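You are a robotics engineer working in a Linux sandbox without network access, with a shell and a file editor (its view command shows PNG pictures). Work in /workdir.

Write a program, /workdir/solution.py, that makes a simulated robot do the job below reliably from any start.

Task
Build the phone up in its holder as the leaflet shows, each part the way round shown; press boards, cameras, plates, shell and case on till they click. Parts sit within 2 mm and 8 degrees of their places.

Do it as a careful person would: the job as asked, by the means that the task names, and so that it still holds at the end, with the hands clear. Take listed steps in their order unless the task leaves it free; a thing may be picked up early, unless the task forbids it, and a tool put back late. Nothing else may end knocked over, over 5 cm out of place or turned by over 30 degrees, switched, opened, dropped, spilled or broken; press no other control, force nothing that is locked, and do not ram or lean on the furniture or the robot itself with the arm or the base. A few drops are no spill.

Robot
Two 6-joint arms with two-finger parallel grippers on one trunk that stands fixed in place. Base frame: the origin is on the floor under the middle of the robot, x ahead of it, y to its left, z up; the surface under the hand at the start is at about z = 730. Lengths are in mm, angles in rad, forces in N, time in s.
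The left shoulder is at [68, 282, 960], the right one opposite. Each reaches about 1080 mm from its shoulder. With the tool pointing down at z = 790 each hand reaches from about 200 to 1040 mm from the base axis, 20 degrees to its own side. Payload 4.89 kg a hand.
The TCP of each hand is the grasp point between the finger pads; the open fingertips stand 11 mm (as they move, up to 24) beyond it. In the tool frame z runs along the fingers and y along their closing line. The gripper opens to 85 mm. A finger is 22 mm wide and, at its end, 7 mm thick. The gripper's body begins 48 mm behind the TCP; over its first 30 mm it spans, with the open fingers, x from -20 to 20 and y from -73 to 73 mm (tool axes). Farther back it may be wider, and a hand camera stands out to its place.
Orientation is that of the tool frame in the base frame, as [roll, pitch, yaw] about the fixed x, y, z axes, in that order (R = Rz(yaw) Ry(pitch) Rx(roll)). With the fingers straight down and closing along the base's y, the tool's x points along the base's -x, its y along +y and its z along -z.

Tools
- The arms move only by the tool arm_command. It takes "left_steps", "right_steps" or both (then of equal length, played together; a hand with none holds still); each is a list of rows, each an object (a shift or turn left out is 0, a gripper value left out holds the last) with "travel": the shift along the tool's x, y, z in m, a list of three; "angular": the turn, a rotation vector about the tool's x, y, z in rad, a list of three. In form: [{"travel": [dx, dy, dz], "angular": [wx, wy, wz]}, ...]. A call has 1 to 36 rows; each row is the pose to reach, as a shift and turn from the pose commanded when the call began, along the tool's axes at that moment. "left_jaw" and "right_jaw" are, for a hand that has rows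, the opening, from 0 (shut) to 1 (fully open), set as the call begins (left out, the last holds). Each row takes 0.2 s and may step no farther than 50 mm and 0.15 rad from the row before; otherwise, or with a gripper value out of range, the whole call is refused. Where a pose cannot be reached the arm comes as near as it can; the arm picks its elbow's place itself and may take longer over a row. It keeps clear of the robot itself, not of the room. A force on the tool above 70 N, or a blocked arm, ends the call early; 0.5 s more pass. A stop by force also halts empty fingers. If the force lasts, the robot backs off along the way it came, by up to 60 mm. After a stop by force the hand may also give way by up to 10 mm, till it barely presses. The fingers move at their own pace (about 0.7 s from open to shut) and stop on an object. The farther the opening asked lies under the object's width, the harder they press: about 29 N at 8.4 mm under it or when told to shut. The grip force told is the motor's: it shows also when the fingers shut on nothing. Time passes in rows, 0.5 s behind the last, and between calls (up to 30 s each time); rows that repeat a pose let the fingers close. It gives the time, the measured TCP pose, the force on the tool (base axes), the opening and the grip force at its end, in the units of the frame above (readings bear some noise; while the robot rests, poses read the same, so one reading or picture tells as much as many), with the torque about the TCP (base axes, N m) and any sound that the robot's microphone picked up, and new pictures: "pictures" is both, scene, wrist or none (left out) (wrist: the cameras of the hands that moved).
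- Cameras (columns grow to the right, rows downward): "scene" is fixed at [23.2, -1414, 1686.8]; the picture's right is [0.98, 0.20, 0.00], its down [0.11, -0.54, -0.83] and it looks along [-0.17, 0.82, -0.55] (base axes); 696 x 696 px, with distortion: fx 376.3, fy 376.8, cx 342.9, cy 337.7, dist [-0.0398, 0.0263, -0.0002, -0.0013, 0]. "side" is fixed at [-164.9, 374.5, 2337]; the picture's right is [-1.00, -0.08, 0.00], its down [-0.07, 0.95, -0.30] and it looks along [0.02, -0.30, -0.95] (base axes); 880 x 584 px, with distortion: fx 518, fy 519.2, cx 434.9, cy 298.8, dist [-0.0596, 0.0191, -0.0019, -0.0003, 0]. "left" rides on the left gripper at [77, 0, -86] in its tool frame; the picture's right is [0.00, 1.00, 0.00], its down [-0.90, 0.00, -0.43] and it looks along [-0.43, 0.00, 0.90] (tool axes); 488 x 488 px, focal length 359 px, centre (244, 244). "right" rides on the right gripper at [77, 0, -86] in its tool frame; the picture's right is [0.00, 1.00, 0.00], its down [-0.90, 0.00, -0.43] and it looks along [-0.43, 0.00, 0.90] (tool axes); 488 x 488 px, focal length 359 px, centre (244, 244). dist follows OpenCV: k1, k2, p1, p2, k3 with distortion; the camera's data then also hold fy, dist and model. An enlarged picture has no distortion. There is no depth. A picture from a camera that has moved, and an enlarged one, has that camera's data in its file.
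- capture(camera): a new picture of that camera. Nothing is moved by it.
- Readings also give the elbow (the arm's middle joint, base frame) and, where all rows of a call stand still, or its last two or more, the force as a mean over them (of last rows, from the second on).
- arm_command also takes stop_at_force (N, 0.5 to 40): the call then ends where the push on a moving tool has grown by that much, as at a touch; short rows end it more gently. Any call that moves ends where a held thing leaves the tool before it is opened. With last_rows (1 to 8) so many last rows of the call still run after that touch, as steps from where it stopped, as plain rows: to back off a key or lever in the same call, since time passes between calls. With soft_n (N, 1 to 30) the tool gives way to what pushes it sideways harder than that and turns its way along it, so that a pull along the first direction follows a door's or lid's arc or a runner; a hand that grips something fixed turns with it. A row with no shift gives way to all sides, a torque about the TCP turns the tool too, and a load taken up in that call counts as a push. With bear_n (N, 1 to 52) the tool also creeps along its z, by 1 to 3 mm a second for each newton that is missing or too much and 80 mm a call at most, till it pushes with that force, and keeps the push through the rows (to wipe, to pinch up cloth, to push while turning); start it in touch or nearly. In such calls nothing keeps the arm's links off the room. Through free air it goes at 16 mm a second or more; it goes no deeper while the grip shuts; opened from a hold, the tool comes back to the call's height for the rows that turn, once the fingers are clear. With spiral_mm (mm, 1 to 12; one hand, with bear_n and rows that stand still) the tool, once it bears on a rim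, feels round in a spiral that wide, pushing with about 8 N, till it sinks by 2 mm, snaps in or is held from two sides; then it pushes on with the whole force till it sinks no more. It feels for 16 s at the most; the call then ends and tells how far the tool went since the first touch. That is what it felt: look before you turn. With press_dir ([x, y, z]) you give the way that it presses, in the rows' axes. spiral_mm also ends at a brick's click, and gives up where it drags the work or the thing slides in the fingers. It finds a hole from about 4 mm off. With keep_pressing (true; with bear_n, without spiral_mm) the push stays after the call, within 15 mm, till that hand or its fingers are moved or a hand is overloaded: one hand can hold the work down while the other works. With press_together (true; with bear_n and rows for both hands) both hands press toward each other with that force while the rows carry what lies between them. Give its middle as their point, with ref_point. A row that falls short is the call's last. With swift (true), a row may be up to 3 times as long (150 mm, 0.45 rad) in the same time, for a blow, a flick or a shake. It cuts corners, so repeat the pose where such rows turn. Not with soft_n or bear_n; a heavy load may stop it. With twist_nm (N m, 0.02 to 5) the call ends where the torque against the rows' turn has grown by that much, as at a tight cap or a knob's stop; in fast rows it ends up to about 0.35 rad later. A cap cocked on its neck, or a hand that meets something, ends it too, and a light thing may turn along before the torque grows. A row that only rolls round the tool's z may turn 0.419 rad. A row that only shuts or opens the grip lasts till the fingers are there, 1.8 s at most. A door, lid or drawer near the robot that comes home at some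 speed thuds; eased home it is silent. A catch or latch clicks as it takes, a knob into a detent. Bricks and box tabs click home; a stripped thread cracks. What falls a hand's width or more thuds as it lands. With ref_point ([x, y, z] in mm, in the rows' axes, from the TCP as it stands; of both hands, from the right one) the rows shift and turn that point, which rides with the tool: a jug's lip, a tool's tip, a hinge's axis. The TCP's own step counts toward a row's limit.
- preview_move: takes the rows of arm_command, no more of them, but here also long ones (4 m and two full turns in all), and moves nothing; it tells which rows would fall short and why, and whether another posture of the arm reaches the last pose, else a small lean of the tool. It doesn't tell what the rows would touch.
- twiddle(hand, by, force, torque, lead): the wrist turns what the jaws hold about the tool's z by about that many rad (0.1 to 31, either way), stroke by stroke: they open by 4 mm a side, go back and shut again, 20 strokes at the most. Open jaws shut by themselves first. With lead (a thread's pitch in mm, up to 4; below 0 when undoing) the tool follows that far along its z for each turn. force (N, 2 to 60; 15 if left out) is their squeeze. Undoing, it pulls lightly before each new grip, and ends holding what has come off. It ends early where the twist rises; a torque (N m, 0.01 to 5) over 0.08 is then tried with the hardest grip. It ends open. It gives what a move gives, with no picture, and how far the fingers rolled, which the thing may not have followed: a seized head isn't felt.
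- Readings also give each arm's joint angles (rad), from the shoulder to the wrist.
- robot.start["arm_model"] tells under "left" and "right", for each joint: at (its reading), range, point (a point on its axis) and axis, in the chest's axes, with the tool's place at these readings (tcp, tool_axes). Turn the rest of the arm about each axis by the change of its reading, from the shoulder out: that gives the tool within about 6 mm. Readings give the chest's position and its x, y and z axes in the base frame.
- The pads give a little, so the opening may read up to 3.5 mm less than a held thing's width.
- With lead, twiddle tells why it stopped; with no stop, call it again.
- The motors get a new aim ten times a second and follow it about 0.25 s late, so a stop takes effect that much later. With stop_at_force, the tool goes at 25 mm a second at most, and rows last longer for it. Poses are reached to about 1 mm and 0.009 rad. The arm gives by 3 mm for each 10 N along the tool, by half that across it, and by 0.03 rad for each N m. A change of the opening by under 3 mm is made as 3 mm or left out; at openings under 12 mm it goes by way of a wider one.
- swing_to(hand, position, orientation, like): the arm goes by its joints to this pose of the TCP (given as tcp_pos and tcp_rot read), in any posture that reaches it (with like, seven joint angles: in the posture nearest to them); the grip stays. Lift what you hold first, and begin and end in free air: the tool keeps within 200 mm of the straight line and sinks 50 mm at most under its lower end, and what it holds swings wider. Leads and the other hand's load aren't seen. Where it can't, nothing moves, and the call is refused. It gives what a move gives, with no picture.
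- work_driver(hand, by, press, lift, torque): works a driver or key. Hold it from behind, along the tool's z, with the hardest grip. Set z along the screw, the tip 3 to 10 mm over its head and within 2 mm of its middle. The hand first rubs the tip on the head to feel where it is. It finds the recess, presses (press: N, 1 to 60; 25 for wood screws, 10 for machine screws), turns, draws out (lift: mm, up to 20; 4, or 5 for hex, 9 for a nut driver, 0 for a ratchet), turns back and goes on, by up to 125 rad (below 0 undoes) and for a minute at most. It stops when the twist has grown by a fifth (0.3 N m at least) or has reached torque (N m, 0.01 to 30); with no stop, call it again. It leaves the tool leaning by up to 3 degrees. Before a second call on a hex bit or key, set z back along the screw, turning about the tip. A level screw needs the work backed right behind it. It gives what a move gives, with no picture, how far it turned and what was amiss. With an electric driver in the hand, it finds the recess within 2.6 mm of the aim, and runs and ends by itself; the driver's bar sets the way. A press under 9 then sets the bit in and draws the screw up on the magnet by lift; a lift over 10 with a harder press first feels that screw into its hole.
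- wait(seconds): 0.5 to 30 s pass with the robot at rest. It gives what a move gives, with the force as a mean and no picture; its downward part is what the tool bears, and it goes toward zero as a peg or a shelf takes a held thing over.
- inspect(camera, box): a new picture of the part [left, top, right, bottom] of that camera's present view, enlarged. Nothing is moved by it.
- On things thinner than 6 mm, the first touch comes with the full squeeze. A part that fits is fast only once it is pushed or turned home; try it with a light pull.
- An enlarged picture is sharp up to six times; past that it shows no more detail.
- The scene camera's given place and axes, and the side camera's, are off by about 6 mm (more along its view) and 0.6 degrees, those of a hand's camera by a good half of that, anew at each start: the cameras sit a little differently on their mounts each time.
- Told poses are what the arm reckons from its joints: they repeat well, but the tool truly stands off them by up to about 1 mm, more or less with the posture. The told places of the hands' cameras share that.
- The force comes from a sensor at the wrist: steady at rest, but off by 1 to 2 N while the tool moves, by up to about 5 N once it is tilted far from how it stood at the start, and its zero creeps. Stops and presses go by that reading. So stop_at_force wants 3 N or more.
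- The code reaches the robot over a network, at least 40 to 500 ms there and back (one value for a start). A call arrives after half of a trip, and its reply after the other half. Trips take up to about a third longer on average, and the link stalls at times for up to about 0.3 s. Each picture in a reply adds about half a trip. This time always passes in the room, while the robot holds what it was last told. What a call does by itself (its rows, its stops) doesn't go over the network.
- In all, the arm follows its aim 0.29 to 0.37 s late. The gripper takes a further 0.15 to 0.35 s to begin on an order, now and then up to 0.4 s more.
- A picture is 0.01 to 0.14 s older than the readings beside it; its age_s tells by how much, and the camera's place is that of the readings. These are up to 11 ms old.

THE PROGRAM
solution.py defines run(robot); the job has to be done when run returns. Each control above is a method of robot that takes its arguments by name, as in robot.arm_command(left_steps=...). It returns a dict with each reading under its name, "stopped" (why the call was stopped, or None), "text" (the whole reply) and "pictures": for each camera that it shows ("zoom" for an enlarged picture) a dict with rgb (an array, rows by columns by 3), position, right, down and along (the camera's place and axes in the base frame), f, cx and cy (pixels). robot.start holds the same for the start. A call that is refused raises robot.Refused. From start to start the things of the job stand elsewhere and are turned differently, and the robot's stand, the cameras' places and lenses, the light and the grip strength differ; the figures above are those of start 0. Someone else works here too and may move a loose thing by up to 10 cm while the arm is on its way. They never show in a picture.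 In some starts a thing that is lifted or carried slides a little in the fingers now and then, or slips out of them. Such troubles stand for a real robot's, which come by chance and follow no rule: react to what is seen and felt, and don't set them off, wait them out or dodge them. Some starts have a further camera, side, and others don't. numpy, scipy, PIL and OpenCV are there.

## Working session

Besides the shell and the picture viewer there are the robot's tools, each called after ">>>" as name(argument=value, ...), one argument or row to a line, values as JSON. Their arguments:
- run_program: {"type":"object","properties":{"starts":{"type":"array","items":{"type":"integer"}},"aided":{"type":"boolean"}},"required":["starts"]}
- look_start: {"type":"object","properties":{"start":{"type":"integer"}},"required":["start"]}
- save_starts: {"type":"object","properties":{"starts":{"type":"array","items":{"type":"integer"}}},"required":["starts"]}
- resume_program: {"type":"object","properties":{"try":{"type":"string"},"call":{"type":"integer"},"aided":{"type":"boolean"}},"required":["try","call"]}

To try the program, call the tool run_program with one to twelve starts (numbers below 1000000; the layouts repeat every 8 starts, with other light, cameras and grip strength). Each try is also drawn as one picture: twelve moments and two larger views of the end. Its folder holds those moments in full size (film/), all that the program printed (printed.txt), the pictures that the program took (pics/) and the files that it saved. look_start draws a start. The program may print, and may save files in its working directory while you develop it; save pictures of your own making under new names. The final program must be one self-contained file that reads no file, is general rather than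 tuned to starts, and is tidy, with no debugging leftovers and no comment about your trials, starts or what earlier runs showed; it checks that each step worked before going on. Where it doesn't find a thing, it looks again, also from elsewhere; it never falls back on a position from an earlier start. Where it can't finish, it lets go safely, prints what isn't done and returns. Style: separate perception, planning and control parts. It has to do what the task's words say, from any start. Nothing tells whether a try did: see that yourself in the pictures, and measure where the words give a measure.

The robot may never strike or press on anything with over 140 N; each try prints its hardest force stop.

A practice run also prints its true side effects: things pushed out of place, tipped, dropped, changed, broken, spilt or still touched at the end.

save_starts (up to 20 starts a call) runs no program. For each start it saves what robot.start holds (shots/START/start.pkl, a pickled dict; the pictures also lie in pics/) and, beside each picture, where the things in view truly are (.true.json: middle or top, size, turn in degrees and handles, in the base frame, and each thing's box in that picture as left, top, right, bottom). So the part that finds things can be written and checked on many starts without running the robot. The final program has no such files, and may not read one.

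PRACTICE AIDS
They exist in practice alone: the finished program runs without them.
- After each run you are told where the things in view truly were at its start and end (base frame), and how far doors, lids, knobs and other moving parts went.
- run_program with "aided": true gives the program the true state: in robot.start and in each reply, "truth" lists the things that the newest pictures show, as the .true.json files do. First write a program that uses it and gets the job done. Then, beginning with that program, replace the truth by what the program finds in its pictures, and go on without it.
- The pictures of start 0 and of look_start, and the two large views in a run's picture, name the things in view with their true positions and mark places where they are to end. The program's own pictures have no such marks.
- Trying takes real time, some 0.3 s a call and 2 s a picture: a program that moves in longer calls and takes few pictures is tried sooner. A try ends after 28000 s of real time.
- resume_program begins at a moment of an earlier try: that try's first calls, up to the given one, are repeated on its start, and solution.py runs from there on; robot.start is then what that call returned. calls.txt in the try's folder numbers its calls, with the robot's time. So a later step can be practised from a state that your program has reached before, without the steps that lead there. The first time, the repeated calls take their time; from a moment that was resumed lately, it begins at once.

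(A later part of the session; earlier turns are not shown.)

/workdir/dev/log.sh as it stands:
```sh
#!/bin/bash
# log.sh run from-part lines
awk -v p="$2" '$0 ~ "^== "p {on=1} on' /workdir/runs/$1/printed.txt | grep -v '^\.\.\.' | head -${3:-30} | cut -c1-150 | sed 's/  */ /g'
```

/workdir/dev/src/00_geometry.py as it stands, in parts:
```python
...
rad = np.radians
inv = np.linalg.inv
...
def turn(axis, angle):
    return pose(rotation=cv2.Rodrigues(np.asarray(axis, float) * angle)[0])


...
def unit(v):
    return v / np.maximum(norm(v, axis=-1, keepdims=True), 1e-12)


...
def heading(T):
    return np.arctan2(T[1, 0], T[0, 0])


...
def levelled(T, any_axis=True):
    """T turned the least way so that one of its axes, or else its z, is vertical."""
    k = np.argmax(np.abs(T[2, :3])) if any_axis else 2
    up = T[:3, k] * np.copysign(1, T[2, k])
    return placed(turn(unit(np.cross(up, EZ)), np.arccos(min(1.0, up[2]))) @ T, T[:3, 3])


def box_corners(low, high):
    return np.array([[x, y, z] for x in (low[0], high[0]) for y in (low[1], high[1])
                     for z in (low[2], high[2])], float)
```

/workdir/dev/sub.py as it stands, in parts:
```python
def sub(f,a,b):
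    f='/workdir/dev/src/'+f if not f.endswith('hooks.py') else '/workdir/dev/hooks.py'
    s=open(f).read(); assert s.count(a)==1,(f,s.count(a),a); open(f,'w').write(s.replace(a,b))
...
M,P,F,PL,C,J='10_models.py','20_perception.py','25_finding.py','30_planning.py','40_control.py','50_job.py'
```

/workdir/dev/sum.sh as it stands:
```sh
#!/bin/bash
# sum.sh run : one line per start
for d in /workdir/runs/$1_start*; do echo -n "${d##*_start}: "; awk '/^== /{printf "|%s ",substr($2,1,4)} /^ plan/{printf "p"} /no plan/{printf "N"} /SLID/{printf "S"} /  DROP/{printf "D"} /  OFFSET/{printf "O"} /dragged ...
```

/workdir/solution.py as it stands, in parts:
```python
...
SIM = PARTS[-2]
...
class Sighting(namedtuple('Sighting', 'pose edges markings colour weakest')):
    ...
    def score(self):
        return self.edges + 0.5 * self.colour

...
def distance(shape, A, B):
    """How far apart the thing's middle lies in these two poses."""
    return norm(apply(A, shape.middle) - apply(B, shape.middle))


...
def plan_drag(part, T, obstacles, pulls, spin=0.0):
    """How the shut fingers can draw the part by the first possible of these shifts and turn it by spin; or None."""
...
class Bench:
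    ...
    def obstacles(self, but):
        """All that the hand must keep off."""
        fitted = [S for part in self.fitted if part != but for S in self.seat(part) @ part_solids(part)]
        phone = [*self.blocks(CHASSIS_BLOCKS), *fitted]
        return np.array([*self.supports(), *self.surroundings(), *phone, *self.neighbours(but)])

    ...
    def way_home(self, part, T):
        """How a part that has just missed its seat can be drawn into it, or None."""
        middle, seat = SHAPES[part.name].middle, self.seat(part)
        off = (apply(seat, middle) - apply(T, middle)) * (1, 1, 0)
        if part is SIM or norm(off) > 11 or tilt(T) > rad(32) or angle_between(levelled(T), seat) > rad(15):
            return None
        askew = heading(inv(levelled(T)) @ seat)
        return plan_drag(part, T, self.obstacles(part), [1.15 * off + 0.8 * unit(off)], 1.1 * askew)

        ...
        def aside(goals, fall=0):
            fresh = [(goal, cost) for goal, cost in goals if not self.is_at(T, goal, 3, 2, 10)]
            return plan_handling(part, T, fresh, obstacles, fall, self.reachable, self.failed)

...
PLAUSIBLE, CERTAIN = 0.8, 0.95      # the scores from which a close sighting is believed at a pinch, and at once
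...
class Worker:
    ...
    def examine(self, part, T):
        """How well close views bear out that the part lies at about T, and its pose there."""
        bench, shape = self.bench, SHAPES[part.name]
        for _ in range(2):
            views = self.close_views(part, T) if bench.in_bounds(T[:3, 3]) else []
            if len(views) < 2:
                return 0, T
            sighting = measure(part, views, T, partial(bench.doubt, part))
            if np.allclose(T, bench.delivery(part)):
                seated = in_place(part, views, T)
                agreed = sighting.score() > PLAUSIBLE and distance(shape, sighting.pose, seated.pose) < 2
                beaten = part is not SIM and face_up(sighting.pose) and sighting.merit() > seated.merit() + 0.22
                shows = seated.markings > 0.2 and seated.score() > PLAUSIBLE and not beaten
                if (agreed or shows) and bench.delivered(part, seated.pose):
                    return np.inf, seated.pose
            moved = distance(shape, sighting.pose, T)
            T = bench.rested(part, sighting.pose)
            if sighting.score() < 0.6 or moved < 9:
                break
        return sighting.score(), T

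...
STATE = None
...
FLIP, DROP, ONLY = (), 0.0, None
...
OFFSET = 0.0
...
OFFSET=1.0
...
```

>>> run_program(
  starts=[0,1,2,3],
  aided=true,
)

```text
start 0: the program ran to its end; ended at 1748 s after 1015 calls; force stops 0; side effects: none; picture: runs/042_start0/film.png
truly, at the start (base frame, mm): vibration motor middle [440.0, 140.0, 743.0], turned -90.0 degrees; earpiece middle [583.0, 247.0, 736.0], turned -97.0 degrees; loudspeaker middle [481.0, 217.0, 736.0], turned -92.0 degrees; lithium battery middle [630.0, -165.0, 743.0], turned -90.0 degrees; sim carrier middle [630.0, -250.0, 741.0], turned -90.0 degrees; main board middle [530.0, 195.0, 741.0], turned -90.0 degrees; board shield middle [602.0, 197.0, 739.0], turned -95.0 degrees; large camera middle [440.0, 195.0, 744.0], turned -90.0 degrees; small camera middle [530.0, 140.0, 743.0], turned -90.0 degrees; charging board middle [606.0, 156.0, 739.0], turned -92.0 degrees; antenna plate middle [530.0, 255.0, 741.0], turned -90.0 degrees; rear shell middle [440.0, -200.0, 743.0], turned -90.0 degrees; bumper case middle [536.0, -212.0, 745.0], turned -96.0 degrees; precision driver middle [626.0, 351.0, 795.0], turned -90.0 degrees; precision driver middle [626.0, 387.0, 795.0], turned -90.0 degrees; precision driver middle [662.0, 351.0, 795.0], turned -90.0 degrees
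truly, at the end (base frame, mm): vibration motor middle [599.0, 29.0, 756.0], turned -91.0 degrees; earpiece middle [580.0, 57.0, 756.0], turned -90.0 degrees; loudspeaker middle [592.0, -50.0, 756.0], turned -90.0 degrees; lithium battery middle [581.0, -7.0, 756.0], turned -90.0 degrees; sim carrier middle [563.0, 39.0, 753.0], turned -89.0 degrees; main board middle [573.0, 39.0, 757.0], turned -90.0 degrees; board shield middle [573.0, 39.0, 760.0], turned -90.0 degrees; large camera middle [599.0, 54.0, 757.0], turned -90.0 degrees; small camera middle [599.0, 40.0, 756.0], turned -92.0 degrees; charging board middle [567.0, -50.0, 755.0], turned -90.0 degrees; antenna plate middle [580.0, -50.0, 760.0], turned -88.0 degrees; rear shell middle [580.0, 0.0, 759.0], turned -90.0 degrees; bumper case middle [580.0, 0.0, 758.0], turned -90.0 degrees; precision driver middle [626.0, 387.0, 795.0], turned -90.0 degrees; precision driver middle [626.0, 423.0, 795.0], turned -90.0 degrees; precision driver middle [626.0, 351.0, 795.0], turned -90.0 degrees
                                                                                                                                                                                                                                                                                                                                                                                                                                                                                                                                                                                                                                                                                                                                                                                                                                                                                                                                                                                                                                                                                                                                                                                                                                                                                                                                                                               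                                                                                                                                                                                                                                                                                                                                                                                                                                                                                                                                                                                                                                                                                                                                                                                                                                                                                                                                                                                                                                                                                                                                                                                                                   .

start 1: the program ran to its end; ended at 1447 s after 879 calls; force stops 0; side effects: none; picture: runs/042_start1/film.png
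truly, at the start (base frame, mm): earpiece middle [579.0, 247.0, 736.0], turned -91.0 degrees; loudspeaker middle [476.0, 223.0, 736.0], turned -93.0 degrees; lithium battery middle [633.0, -168.0, 743.0], turned -86.0 degrees; sim carrier middle [618.0, -241.0, 738.0], turned -76.0 degrees; main board middle [530.0, 210.0, 740.0], turned -89.0 degrees; board shield middle [594.0, 203.0, 738.0], turned -105.0 degrees; small camera middle [530.0, 140.0, 743.0], turned -90.0 degrees; charging board middle [621.0, 156.0, 739.0], turned -90.0 degrees; antenna plate middle [530.0, 255.0, 741.0], turned -90.0 degrees; rear shell middle [440.0, -200.0, 743.0], turned -90.0 degrees; bumper case middle [535.0, -200.0, 745.0], turned -90.0 degrees; precision driver middle [626.0, 351.0, 795.0], turned -90.0 degrees; precision driver middle [626.0, 387.0, 795.0], turned -90.0 degrees; precision driver middle [662.0, 351.0, 795.0], turned -90.0 degrees; precision driver middle [662.0, 387.0, 795.0], turned -90.0 degrees; precision driver middle [626.0, 423.0, 795.0], turned -90.0 degrees
truly, at the end (base frame, mm): earpiece middle [581.0, 57.0, 756.0], turned -90.0 degrees; loudspeaker middle [593.0, -50.0, 756.0], turned -90.0 degrees; lithium battery middle [580.0, -7.0, 756.0], turned -90.0 degrees; main board middle [573.0, 39.0, 757.0], turned -90.0 degrees; board shield middle [573.0, 39.0, 760.0], turned -90.0 degrees; small camera middle [599.0, 40.0, 756.0], turned -90.0 degrees; charging board middle [567.0, -50.0, 755.0], turned -90.0 degrees; antenna plate middle [580.0, -50.0, 760.0], turned -88.0 degrees; rear shell middle [580.0, 0.0, 759.0], turned -90.0 degrees; bumper case middle [580.0, 0.0, 758.0], turned -90.0 degrees; precision driver middle [626.0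, 387.0, 795.0], turned -90.0 degrees; precision driver middle [626.0, 423.0, 795.0], turned -90.0 degrees; precision driver middle [626.0, 351.0, 795.0], turned -90.0 degrees; precision driver middle [626.0, 459.0, 795.0], turned -90.0 degrees; precision driver middle [662.0, 387.0, 795.0], turned -90.0 degrees; bit ring middle [435.0, 405.0, 741.0], turned -90.0 degrees
                                                                                                                                                                                                                                                                                                                                                                                                                                                                                                                                                                                                                                                                                                                                                                                                                                                                                                                                                                                                                                                                                                                                                                                                                                                                                                                                                                                                                                                                                                                                                                                                                                                                                                                                                                                                                                                                                                                                                                                                                                                                                                         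                                                                                                                                                                                                                                                                                                                                                                                                                                                                                         .

start 2: the program ran to its end; ended at 2366 s after 1301 calls; force stops 0; side effects: none; picture: runs/042_start2/film.png
truly, at the start (base frame, mm): earpiece middle [585.0, 151.0, 736.0], turned -110.0 degrees; loudspeaker middle [480.0, 189.0, 736.0], turned -81.0 degrees; lithium battery middle [630.0, -165.0, 743.0], turned -90.0 degrees; sim carrier middle [634.0, -238.0, 737.0], turned -104.0 degrees; main board middle [549.0, 197.0, 740.0], turned -84.0 degrees; board shield middle [620.0, 195.0, 741.0], turned -90.0 degrees; large camera middle [440.0, 195.0, 744.0], turned -90.0 degrees; small camera middle [530.0, 140.0, 743.0], turned -90.0 degrees; charging board middle [620.0, 140.0, 742.0], turned -90.0 degrees; antenna plate middle [549.0, 255.0, 741.0], turned -90.0 degrees; rear shell middle [440.0, -200.0, 743.0], turned -90.0 degrees; bumper case middle [535.0, -200.0, 745.0], turned -90.0 degrees; precision driver middle [626.0, 351.0, 795.0], turned -90.0 degrees; precision driver middle [662.0, 351.0, 795.0], turned -90.0 degrees; precision driver middle [626.0, 387.0, 795.0], turned -90.0 degrees; precision driver middle [662.0, 387.0, 795.0], turned -90.0 degrees
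truly, at the end (base frame, mm): earpiece middle [581.0, 58.0, 760.0], turned -87.0 degrees; loudspeaker middle [480.0, 189.0, 736.0], turned -81.0 degrees; lithium battery middle [630.0, -165.0, 743.0], turned -90.0 degrees; sim carrier middle [634.0, -238.0, 737.0], turned -104.0 degrees; main board middle [573.0, 38.0, 759.0], turned -148.0 degrees; board shield middle [620.0, 195.0, 741.0], turned -90.0 degrees; large camera middle [599.0, 54.0, 757.0], turned -90.0 degrees; small camera middle [599.0, 40.0, 756.0], turned -89.0 degrees; charging board middle [620.0, 140.0, 742.0], turned -90.0 degrees; antenna plate middle [549.0, 255.0, 741.0], turned -90.0 degrees; rear shell middle [440.0, -200.0, 743.0], turned -90.0 degrees; bumper case middle [535.0, -200.0, 745.0], turned -90.0 degrees; phone chassis middle [580.0, 0.0, 755.0], turned -90.0 degrees; phone leaflet middle [809.0, 56.0, 863.0], turned -87.0 degrees; spare bit middle [548.0, 342.0, 748.0], turned -90.0 degrees; precision driver middle [626.0, 351.0, 795.0], turned -90.0 degrees
                                                                                                                                                                                                                                                                                                                                                                                                                                                                                                                                                                                                                                                                                                                                                                                                                                                                                                                                                                                                                                                                                                                                                                                                                                                                                                                                                                                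                                                                                                                                                                                                                                                                                                                                                                                                                                                                                                                                                                                                                                                                                                                                                                                                                                                                                                                                                                                                                                                                                                                                                                                                                  .

start 3: the program ran to its end; ended at 1354 s after 806 calls; force stops 0; side effects: none; picture: runs/042_start3/film.png
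truly, at the start (base frame, mm): earpiece middle [620.0, 255.0, 743.0], turned -90.0 degrees; loudspeaker middle [434.0, 238.0, 736.0], turned -90.0 degrees; lithium battery middle [630.0, -165.0, 743.0], turned -90.0 degrees; sim carrier middle [632.0, -238.0, 737.0], turned -99.0 degrees; main board middle [530.0, 195.0, 741.0], turned -90.0 degrees; board shield middle [619.0, 206.0, 740.0], turned -86.0 degrees; large camera middle [440.0, 195.0, 744.0], turned -90.0 degrees; small camera middle [530.0, 140.0, 743.0], turned -90.0 degrees; charging board middle [579.0, 166.0, 735.0], turned -93.0 degrees; antenna plate middle [565.0, 255.0, 738.0], turned -90.0 degrees; rear shell middle [440.0, -200.0, 743.0], turned -90.0 degrees; bumper case middle [535.0, -200.0, 745.0], turned -90.0 degrees; precision driver middle [626.0, 351.0, 795.0], turned -90.0 degrees; precision driver middle [662.0, 351.0, 795.0], turned -90.0 degrees; precision driver middle [626.0, 387.0, 795.0], turned -90.0 degrees; precision driver middle [662.0, 387.0, 795.0], turned -90.0 degrees
truly, at the end (base frame, mm): earpiece middle [580.0, 58.0, 756.0], turned -90.0 degrees; loudspeaker middle [592.0, -50.0, 756.0], turned -90.0 degrees; lithium battery middle [580.0, -8.0, 756.0], turned -90.0 degrees; sim carrier middle [563.0, 39.0, 753.0], turned -90.0 degrees; main board middle [572.0, 39.0, 757.0], turned -91.0 degrees; board shield middle [572.0, 39.0, 760.0], turned -90.0 degrees; large camera middle [598.0, 54.0, 757.0], turned -90.0 degrees; small camera middle [598.0, 40.0, 756.0], turned -92.0 degrees; charging board middle [566.0, -51.0, 755.0], turned -93.0 degrees; antenna plate middle [580.0, -51.0, 760.0], turned -88.0 degrees; rear shell middle [580.0, 0.0, 759.0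], turned -90.0 degrees; bumper case middle [580.0, 0.0, 758.0], turned -90.0 degrees; precision driver middle [626.0, 387.0, 795.0], turned -90.0 degrees; precision driver middle [626.0, 423.0, 795.0], turned -90.0 degrees; precision driver middle [626.0, 351.0, 795.0], turned -90.0 degrees; precision driver middle [626.0, 459.0, 795.0], turned -90.0 degrees
                                                                                                                                                                                                                                                                                                                                                                                                                                                                                                                                                                                                                                                                                                                                                                                                                                                                                                                                                                                                                                                                                                                                                                                                                                                                                                                                                                                                                                                                                                                                                                                                                                                                                                                                                                                                                                                                                                                                                                                                                                                                                                                      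                                                                                                                                                                                                                                                                                                                                                                                                                                                                            .
```

```bash
cd /workdir; dev/sum.sh 042 | cut -c1-400; dev/log.sh 042_start2 main 75
```

```text
0: |main pO(3.8)r(3.8)pnrpnrpnrpnrpp*|larg p*|smal p*|vibr p.|earp p.|char p!ppOpSp*|loud p.|batt pOpL!.|boar ppO...pnrpnrpnrpnrpp*|ante pO...pnrpnr...pnr.*|rear pOp.*|SIM pS>14>-1|bump pOp.* [1015,230]
1: |main ppOpp*|larg p*|smal p*|vibr p.|earp p.|char ppO*|loud p.|batt pOpp.|boar ppO...pnr...pnr*|ante pO...pnr...pnr...pnr*|rear pOp.*|SIM pp>14>-1|bump pOp.* [879,134]
2: |main p!ppO(5.2)r...NnrNn!NnrNnrNn!NnrNnrNn!NnrNn!Nn!NnrNnrNn!NnrNnrNn!NnrNnr GAVEUP |larg pS*|smal p*|vibr p(3.0)r.|earp ppppppppp
       if s.n > CAP: raise RuntimeError('cap')
   RuntimeError: cap [1301,651]
3: |main pO*|larg p*|smal p*|vibr p.|earp p.|char pL!ppO*|loud pp.|batt pOpL!pp.|boar ppOpnrpnr......pnr*|ante pO*|rear pOp.*|SIM pp>14>-1|bump pOp.* [806,123]
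== main board (call 47, cpu 6)
 #53 measure 0.87/0.87/0.87 [-30.7 196.5 -11.9] [ 1.2 16.2 6.3]
 plan 0.6 w 26.2 pinch 0 slack 2.5 at [ 2.8 0. -1.4] pick 6/5 -> [-49. 195. -10.] 0/-12
 #56 follow 0.07/0.09 [-5.88 -2.82 -1.2 ] [-0.3 0.2 1.3] open 30.8
 #56 T: tcp-aim [ 0.17 -0.14 0.01] F [ 0.2 -0.1 0.2] open 30.8 
Trying again: the main board no longer lies where it was.
 #64 measure 0.44/0.44/0.13 [-19.2 213.7 -16.9] [ -0. -0. 176.8]
 #72 measure 0.87/0.87/0.80 [ -5.7 213.1 -16.9] [-0. -0. -3.1]
 plan 12.3 w 26.2 pinch 1 slack 1.7 at [10.5 0. 4.3] pick -3/-20 -> [-49. 195. -10.] 0/-20
 #75 follow 0.79/0.62 [-0.11 0.25 -0.06] [-0.1 -0.6 -0.1] open 29.2
 #82 gripped 0.70/0.54 [ 0.29 -0.03 0.14] [-0.3 -0.9 -0. ] open 26.0
 #85 in_hand 0.96 open 26.0
 drop 0.0 left 0.0 [0.3 0.4 0.8] [-0.23 -0.03 0.04]
 #96 measure 0.89/0.89/0.80 [-49.1 195. -9.8] [-0. -0. -0.3]
 plan 3.1 w 26.2 pinch 0 slack 2.5 at [ 0. 0. -1.9] pick -0/0 -> [-7. 39. 5.] 0/0
 #99 follow 0.79/0.61 [ 0.16 -0.2 0.05] [ 0.2 -0.5 0.1] open 31.3
 #104 gripped 0.67/0.56 [0.05 0.04 0.12] [ 1. -0.9 0.5] open 26.0
 OFFSET 0.1 0.4
 yaw -9.2
 #107 in_hand 0.96 open 26.0
 drop 6.8 left -0.1 [ 0.2 -0.1 -0.2] [0.44 0.14 6.68]
 #118 measure 0.86/0.86/0.74 seat [0.35 0.21 4.94] [-0. -0. -9.1]
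 #118 in_place 0.32/0.32/0.65 [ 0.6 -0.88 3.3 ] [ 0.3 -0.7 -1.9]
 touch 5.15
 #126 dragged [ 1.65 -1.94 0. ] -0.0 F [-0.3 0.1 -0.9]
 touch 1.85
 press 22 1.75 0
 touch 1.95
 press 31 1.75 0
 touch 1.75
 press 40 1.45 0
 touch 1.75
 #142 measure 0.81/0.81/0.81 seat [ 0.41 -0.7 1.12] [ -0. 0. -57.2]
 no plan
 nudge (array([0. , 0. , 1.4]), 0, array([ 0., -30., 0.]), np.float64(0.0))
 #148 dragged [ 0. -30. 0.] -0.0 F [ 0.1 0.4 -0.5]
 #153 measure 0.58/0.00/0.16 [ 6.8 21.6 6.3] [158.4 -83.2 -12.6]
 #157 measure 0.82/0.82/0.79 seat [-0.13 -0.33 1.38] [ -0. 0. -56.]
 no plan
 nudge None
 #157 T: tcp-aim [0.47 0.27 0.12] F [-0.2 -0.3 -0.5] open 85.2 
Trying again: there is no way to get at the main board.
 #161 measure 0.82/0.82/0.79 seat [ 0.23 -0.16 1.13] [ -0. 0. -55.9]
 no plan
 nudge (array([0. , 0. , 1.4]), 0, array([ 0., 30., 0.]), np.float64(0.0))
 #167 dragged [-0. 30. 0.] 0.0 F [ 0.2 -0.1 -0.4]
 #172 measure 0.19/0.19/0.19 [ 5.3 58.6 1.2] [ -0. 0. -54.1]
 #180 measure 0.39/0.00/0.13 [-49.6 187.7 -11.3] [-127.3 -127.2 0. ]
 #186 measure 0.82/0.82/0.77 seat [-0.36 -0.39 1.17] [ -0. 0. -57.]
 no plan
 nudge (array([0. , 0. , 1.4]), 0, array([ 0., -30., 0.]), np.float64(0.0))
 #192 dragged [ 0. -30. 0.] 0.0 F [ 0.3 -0.1 -0.9]
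 #197 measure 0.19/0.19/0.43 [-15.3 15.4 6. ] [ 0. -0. 92.]
 #205 measure 0.82/0.82/0.80 seat [-0.27 -0.26 1.07] [ -0. 0. -56.5]
 no plan
 nudge None
 #205 T: tcp-aim [ 0.2 -0.6 0.4] F [ 0.6 -0.4 -0.4] open 85.2 
Trying again: there is no way to get at the main board.
 #209 measure 0.82/0.82/0.78 seat [-0.24 -0.35 1.28] [ -0. 0. -56.5]
 no plan
 nudge (array([0. , 0. , 1.4]), 0, array([ 0., 30., 0.]), np.float64(0.0))
 #215 dragged [-0. 30. -0.] 0.0 F [ 0.2 -0.1 -0.8]
 #220 measure 0.15/0.00/0.13 [ 4.6 56.8 2.2] [158.8 -84.7 0. ]
 #230 measure 0.82/0.82/0.80 seat [-0.45 -0.4 1.3 ] [ -0. 0. -57.5]
 no plan
 nudge (array([0. , 0. , 1.4]), 0, array([ 0., -30., 0.]), np.float64(0.0))
 #236 dragged [ -0. -30. -0.] -0.0 F [-0.1 0. -1. ]
 #241 measure 0.22/0.22/0.33 [-9.3 15.8 4. ] [ -0. -0. 123.8]
 #249 measure 0.81/0.81/0.81 seat [-0.23 -0.1 1.09] [ -0. 0. -56.9]
 #253 measure 0.82/0.82/0.75 seat [-0.23 -0.29 0.95] [ -0. 0. -56.8]
 no plan
 nudge None
 #253 T: tcp-aim [-0.05 -0.42 -0.2 ] F [-0.1 0.1 -0.3] open 85.2 
Trying again: there is no way to get at the main board.
 #257 measure 0.82/0.82/0.80 seat [-0.25 -0.17 1.06] [ -0. 0. -56.9]
```

```bash
cd /workdir && for a in "0 main 34" "0 boar 44" "0 ante 44" "1 ante 52" "3 boar 60"; do set -- $a; echo "--- $a"; dev/log.sh 042_start$1 $2 $3 | grep "yaw\|seat\|nudge\|dragged\|snap" | sed 's/np.float64//; s/array//g' | cut -c1-95; done
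```

```text
--- 0 main 34
 yaw 7.9
 #75 measure 0.84/0.84/0.72 seat [2.02 0.54 2.66] [ 0.9 -6.7 11.5]
 #83 dragged [ 1.65 -1.94 -0. ] -0.0 F [-0.4 -1.4 -0.3]
 #90 measure 0.84/0.84/0.68 seat [2.23 0.61 3.23] [ 8.9 -1.1 12.2]
 nudge (([0. , 0. , 2.5]), 0, ([-3.3, -0.6, 0. ]), (-13.5))
 #96 dragged [-3.41 0.17 0. ] -13.5 F [-0.5 -0.2 0.3]
 #101 measure 0.84/0.84/0.68 seat [1.82 0.48 2.99] [ 8.4 -1.5 12.4]
 nudge (([0. , 0. , 2.4]), 0, ([-2.8, -0.4, 0. ]), (-13.6))
 #107 dragged [-2.94 0.2 0. ] -13.6 F [-0.4 -0.4 -0.1]
 #112 measure 0.84/0.84/0.68 seat [1.6 0.54 3.03] [ 8.8 -1. 12.4]
 nudge (([0. , 0. , 2.5]), 0, ([-2.6, -0.6, 0. ]), (-13.7))
 #118 dragged [-2.67 0.06 0. ] -13.7 F [-0.7 -0.7 -0.1]
 #123 measure 0.84/0.84/0.67 seat [1.4 0.51 3.35] [ 8.5 -1.3 12.5]
 nudge (([0. , 0. , 2.4]), 0, ([-2.3, -0.5, 0. ]), (-13.8))
 #129 dragged [-2.43 0.08 0. ] -13.8 F [ 0.4 -0.5 0.1]
 #134 measure 0.84/0.84/0.69 seat [1.61 0.37 2.91] [ 8.8 -1.1 12.5]
--- 0 boar 44
 yaw 10.5
 #590 measure 0.85/0.85/0.88 seat [-0.08 0.39 0.98] [ 0. -0. 11.4]
 #607 measure 0.62/0.00/0.75 seat [ 1. -3.03 1.04] [156.3 -0.4 3.3]
 #615 measure 0.87/0.87/0.87 seat [0.38 0.07 0.92] [ 0. -0. 11.4]
 nudge (([0. , 0. , 0.5]), 0, ([-1.2, -0.2, 0. ]), (-12.5))
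 #621 dragged [-1.17 -0.02 0. ] -12.5 F [-0.3 -0.8 -0.9]
 #626 measure 0.87/0.87/0.88 seat [0.16 0.27 0.81] [ 0. -0. 11.]
 nudge (([0. , 0. , 0.5]), 0, ([-0.6, -1. , 0. ]), (-12.1))
 #632 dragged [-0.88 -0.8 0. ] -12.1 F [ 0.1 -0.8 -0.8]
 #637 measure 0.63/0.00/0.69 seat [-5.85 -0.24 0.15] [ 113.2 -112.8 2.7]
 #645 measure 0.87/0.87/0.89 seat [ 0.16 -0.34 0.76] [ 0. -0. 9.5]
 nudge (([0. , 0. , 0.5]), 0, ([-0.5, 1.1, 0. ]), (-10.4))
 #651 dragged [-0.25 1.26 0. ] -10.4 F [-0.4 -1. -1.6]
 #656 measure 0.86/0.86/0.88 seat [ 0.22 -0.37 0.89] [ 0. -0. 9.3]
 nudge (([0. , 0. , 0.5]), 0, ([-0.7, 1.1, 0. ]), (-10.2))
 #662 dragged [-0.42 1.32 0. ] -10.2 F [ 0.1 -1.2 -0.3]
 #667 measure 0.44/0.44/0.83 seat [-0.21 0.12 6.51] [ 5.9 11.7 8.9]
 #675 measure 0.87/0.87/0.89 seat [-0.37 -0.2 0.64] [ 0. -0. 9.5]
--- 0 ante 44
 yaw 10.4
 #755 measure 0.90/0.90/0.85 seat [-0.03 0.72 1.07] [ 0. -0. 10.8]
 #772 measure 0.91/0.91/0.89 seat [0.76 0. 1.12] [ 0. -0. 10.9]
 nudge (([0. , 0. , 0.5]), 0, ([-1.7, -0. , 0. ]), (-12.0))
 #780 dragged [-1.46 0.49 0. ] -12.0 F [-0.3 -0.5 -2.2]
 #785 measure 0.91/0.91/0.86 seat [-0.26 0.19 1.07] [ 0. -0. 7.8]
 nudge (([0. , 0. , 0.5]), 0, ([ 1. , -0.7, 0. ]), (-8.6))
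 #791 dragged [ 0.82 -0.81 0. ] -8.6 F [ 0.2 -1.2 -1.7]
 #796 measure 0.92/0.92/0.88 seat [ 0.63 -0.39 1.02] [ 0. -0. 4.5]
 #813 measure 0.92/0.92/0.88 seat [0.33 0.33 0.98] [ 0. -0. 4.4]
 nudge (([0. , 0. , 0.5]), 0, ([-0.9, -0.9, 0. ]), (-4.8))
 #819 dragged [-1.1 -0.9 0. ] -4.8 F [-0.2 -0.3 -1.1]
 #824 measure 0.93/0.93/0.85 seat [ 0.36 -0.31 0.98] [-0. -0. 3.6]
 #831 heard: snap
--- 1 ante 52
 yaw 7.1
 #596 measure 0.92/0.92/0.90 seat [-0.23 0.43 1.05] [-0. -0. 7.4]
 #613 measure 0.92/0.92/0.91 seat [ 0.77 -0.04 1.13] [ 0. -0. 7.5]
 nudge (([0. , 0. , 0.5]), 0, ([-1.7, 0.1, 0. ]), (-8.2))
 #621 dragged [-1.67 0.49 0. ] -8.2 F [-0.8 0.5 0. ]
 #626 measure 0.92/0.92/0.90 seat [ 0.17 -0.01 1. ] [ 0. -0. 5.7]
 #643 measure 0.92/0.92/0.91 seat [ 1.11 -0.28 1.02] [ 0. -0. 5.9]
 nudge (([0. , 0. , 0.5]), 0, ([-2.1, 0.5, 0. ]), (-6.5))
 #649 dragged [-2.02 0.74 0. ] -6.5 F [-0.7 0.9 0.2]
 #654 measure 0.92/0.92/0.92 seat [0.2 0.04 1.06] [ 0. -0. 4.2]
 #671 measure 0.93/0.93/0.91 seat [ 0.87 -0.06 1.32] [-0. -0. 4.4]
 nudge (([0. , 0. , 0.5]), 0, ([-1.8, 0.1, 0. ]), (-4.8))
 #677 dragged [-1.75 0.36 0. ] -4.8 F [-0.9 0.7 0.4]
 #682 measure 0.93/0.93/0.90 seat [-0.32 0.27 0.87] [-0. -0. 1.4]
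 #686 heard: snap
--- 3 boar 60
 yaw 5.5
 #510 measure 0.88/0.88/0.91 seat [2.46 1.93 0.09] [ 1.5 -2.3 8.1]
 nudge (([0. , 0. , 0.5]), 30, ([-3.4, -2.7, 0. ]), (-9.0))
 #516 dragged [-3.86 -1.94 -0. ] -9.0 F [0.2 0.2 0.5]
 #521 measure 0.88/0.88/0.92 seat [ 0.16 -0.23 1.34] [ 0. -0. 7.3]
 nudge (([0. , 0. , 0.5]), 0, ([-0.6, 0.9, 0. ]), (-8.0))
 #527 dragged [-0.49 1.02 0. ] -8.0 F [0.5 0. 0.2]
 #532 measure 0.88/0.88/0.92 seat [ 0.06 -0.03 1.37] [ 0. -0. 5.6]
 #549 measure 0.88/0.88/0.91 seat [ 0.24 -0.44 1.37] [ 0. -0. 5.5]
 #566 measure 0.88/0.88/0.92 seat [ 0.16 -0.45 1.28] [ 0. -0. 5.4]
 nudge (([0. , 0. , 0.5]), 0, ([-0.5, 1.3, 0. ]), (-5.9))
 #572 dragged [-0.38 1.3 0. ] -5.9 F [ 0.7 0.3 -0.4]
 #577 measure 0.88/0.88/0.92 seat [-0.27 0.42 1.04] [-0. -0. 0.4]
 #581 heard: snap
 yaw 4.1
 #611 measure 0.92/0.92/0.82 seat [ 0.44 -0.4 1.19] [-0. -0. 2.8]
```

```bash
cd /workdir && dev/log.sh 042_start2 earp 50 | grep -v "follow\|in_hand" | cut -c1-110
```

```text
== earpiece (call 1097, cpu 625)
 #1104 measure 0.96/0.99/0.85 [ 5.3 150.6 -16.4] [ -0. 0. -20.3]
 plan 3.2 w 7.2 pinch 0 slack 2.5 at [-6.3 0. 2.4] pick -20/0 -> [ 0. 58. 3.] 0/0
 #1112 gripped 0.65/0.26 [ 0.24 0.07 -0.03] [ 0. -0.8 0.1] open 7.1
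 drop 3.1 left 2.4 [-0.9 0.6 5. ] [-0.29 -0.06 5.49]
 #1126 measure 0.95/0.97/0.76 seat [-0.65 -0.81 4.81] [-19.9 32. -1. ]
 #1126 in_place 0.39/0.27/0.44 [1.11 0.65 1.35] [-0.1 0.1 -0.2]
 plan 6.3 w 7.2 pinch 0 slack 2.5 at [-7. 0. 0.7] pick 3/21 -> [-139. 140. -10.] 0/-25
 #1134 gripped 0.84/0.26 [ 0.18 -0.17 0.05] [ 0.3 -1.3 -1.2] open 7.1
 drop 0.0 left 0.5 [-0.3 0. 0.3] [0.15 0.33 0.48]
 #1149 measure 0.96/0.97/0.85 [-138.4 139.9 -10. ] [-0. -0. -0.7]
 plan 3.2 w 7.2 pinch 0 slack 2.5 at [-6.3 0. 2.4] pick -1/0 -> [ 0. 58. 3.] 0/0
 #1157 gripped 0.52/0.30 [0.07 0.23 0.02] [ 1.5 -0.3 -0.7] open 7.1
 drop 3.1 left 2.7 [-1.7 1.1 6.9] [ 0.01 -0.4 5.79]
 #1171 measure 0.95/0.96/0.77 seat [0.19 0.08 4.14] [-11.5 36.1 -3.1]
 #1171 in_place 0.35/0.25/0.42 [1.71 0.94 0.68] [-0.1 0.2 -0.3]
 plan 5.8 w 7.2 pinch 0 slack 2.5 at [-8.4 0. 0.6] pick -1/20 -> [-139. 140. -10.] 0/-20
 #1181 gripped 0.80/0.29 [ 0.16 -0.01 0.16] [-0.3 -0.9 0.9] open 7.1
 drop 0.0 left -0.1 [-0.2 0.3 -0.1] [ 0.11 0.03 -0.09]
 #1195 measure 0.97/0.99/0.83 [-139.1 139.8 -10.1] [-0. -0. -0.9]
 plan 3.2 w 7.2 pinch 0 slack 2.5 at [-6.3 0. 2.4] pick -1/0 -> [ 0. 58. 3.] 0/0
 #1203 gripped 0.55/0.27 [0.32 0.22 0.05] [ 0.9 -1. -2. ] open 7.1
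 drop 3.4 left 2.5 [-1. 0.9 3.8] [-0. -0.14 5.98]
 #1217 measure 0.94/0.97/0.72 seat [ 0.5 -0.58 4.35] [-17.6 32.2 0.1]
 #1217 in_place 0.43/0.18/0.42 [1.41 0.93 1.33] [-0.1 0.1 -0.3]
 plan 6.2 w 7.2 pinch 0 slack 2.5 at [-7. 0. 0.7] pick 4/19 -> [-139. 140. -10.] 0/-25
 #1225 gripped 0.58/0.23 [-0.01 0.33 -0.01] [ 0.7 -0.9 0.7] open 7.1
 drop 0.0 left 0.3 [-0.9 0.1 0.1] [-0.04 -0.46 0.3 ]
 #1239 measure 0.96/0.98/0.86 [-138.7 139.4 -10.1] [-0. -0. 1.2]
 plan 3.2 w 7.2 pinch 0 slack 2.5 at [-6.3 0. 2.4] pick 1/0 -> [ 0. 58. 3.] 0/0
 #1247 gripped 0.52/0.28 [0.31 0.15 0.08] [ 1.1 -1. -1.1] open 7.1
 drop 2.9 left 3.0 [-1.9 0.9 6.6] [-0.16 -0.19 5.86]
 #1261 measure 0.94/0.95/0.77 seat [ 0.18 -0.56 4.21] [-19.7 30.3 -2.9]
 #1261 in_place 0.35/0.22/0.44 [1.16 0.73 1.37] [-0.3 0.1 -1.1]
 plan 7.1 w 7.2 pinch 0 slack 2.5 at [-7.7 0. 0.7] pick 1/20 -> [-139. 140. -10.] 0/-25
```

```bash
cd /workdir/dev && cat > /tmp/e.py <<'EOF'
from sub import *
sub('00_geometry.py','''def box_corners(low, high):''','''def askew(T, frame):
    """How far T is turned from the frame about the vertical, whole quarter turns aside."""
    return (heading(inv(frame) @ levelled(T)) + np.pi / 4) % (np.pi / 2) - np.pi / 4


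def box_corners(low, high):''')
sub(PL,'''        askew = heading(inv(levelled(T)) @ seat)
        return plan_drag(part, T, self.obstacles(part), [1.15 * off + 0.8 * unit(off)], 1.1 * askew)''','''        return plan_drag(part, T, self.obstacles(part), [1.15 * off + 0.8 * unit(off)], -1.8 * askew(T, seat))''')
sub(PL,'''"""How a part that has just missed its seat can be drawn into it, or None."""''','''"""How a part that has just missed its seat can be drawn into it, allowing for some slip; or None."""''')
sub(J,'''                agreed = sighting.score() > PLAUSIBLE and distance(shape, sighting.pose, seated.pose) < 2
''','''                square = part.tumbles or part is SIM or abs(askew(sighting.pose, T)) < rad(6)
                agreed = square and sighting.score() > PLAUSIBLE and distance(shape, sighting.pose, seated.pose) < 2
''')
EOF
PYTHONPATH=. python3 /tmp/e.py && cd .. && python3 dev/build.py && python3 dev/t_unused.py && python3 -c "
import solution as s, numpy as np
for a in (5,-5,95,184): print(np.degrees(s.askew(s.turn(s.EZ,np.radians(a+1))@s.turn(s.EX,.1), s.turn(s.EZ,np.radians(1)))).round(2))"; grep -c "def experiment\|STATE = pickle\|FLIP=\|DROP=\|OFFSET=\|Spy" solution.py; cp -r dev/src dev/src_043
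```

```text
undefined set()
lines 2021 >120: 0 >130: []
5.0
-5.0
5.0
4.0
0
```

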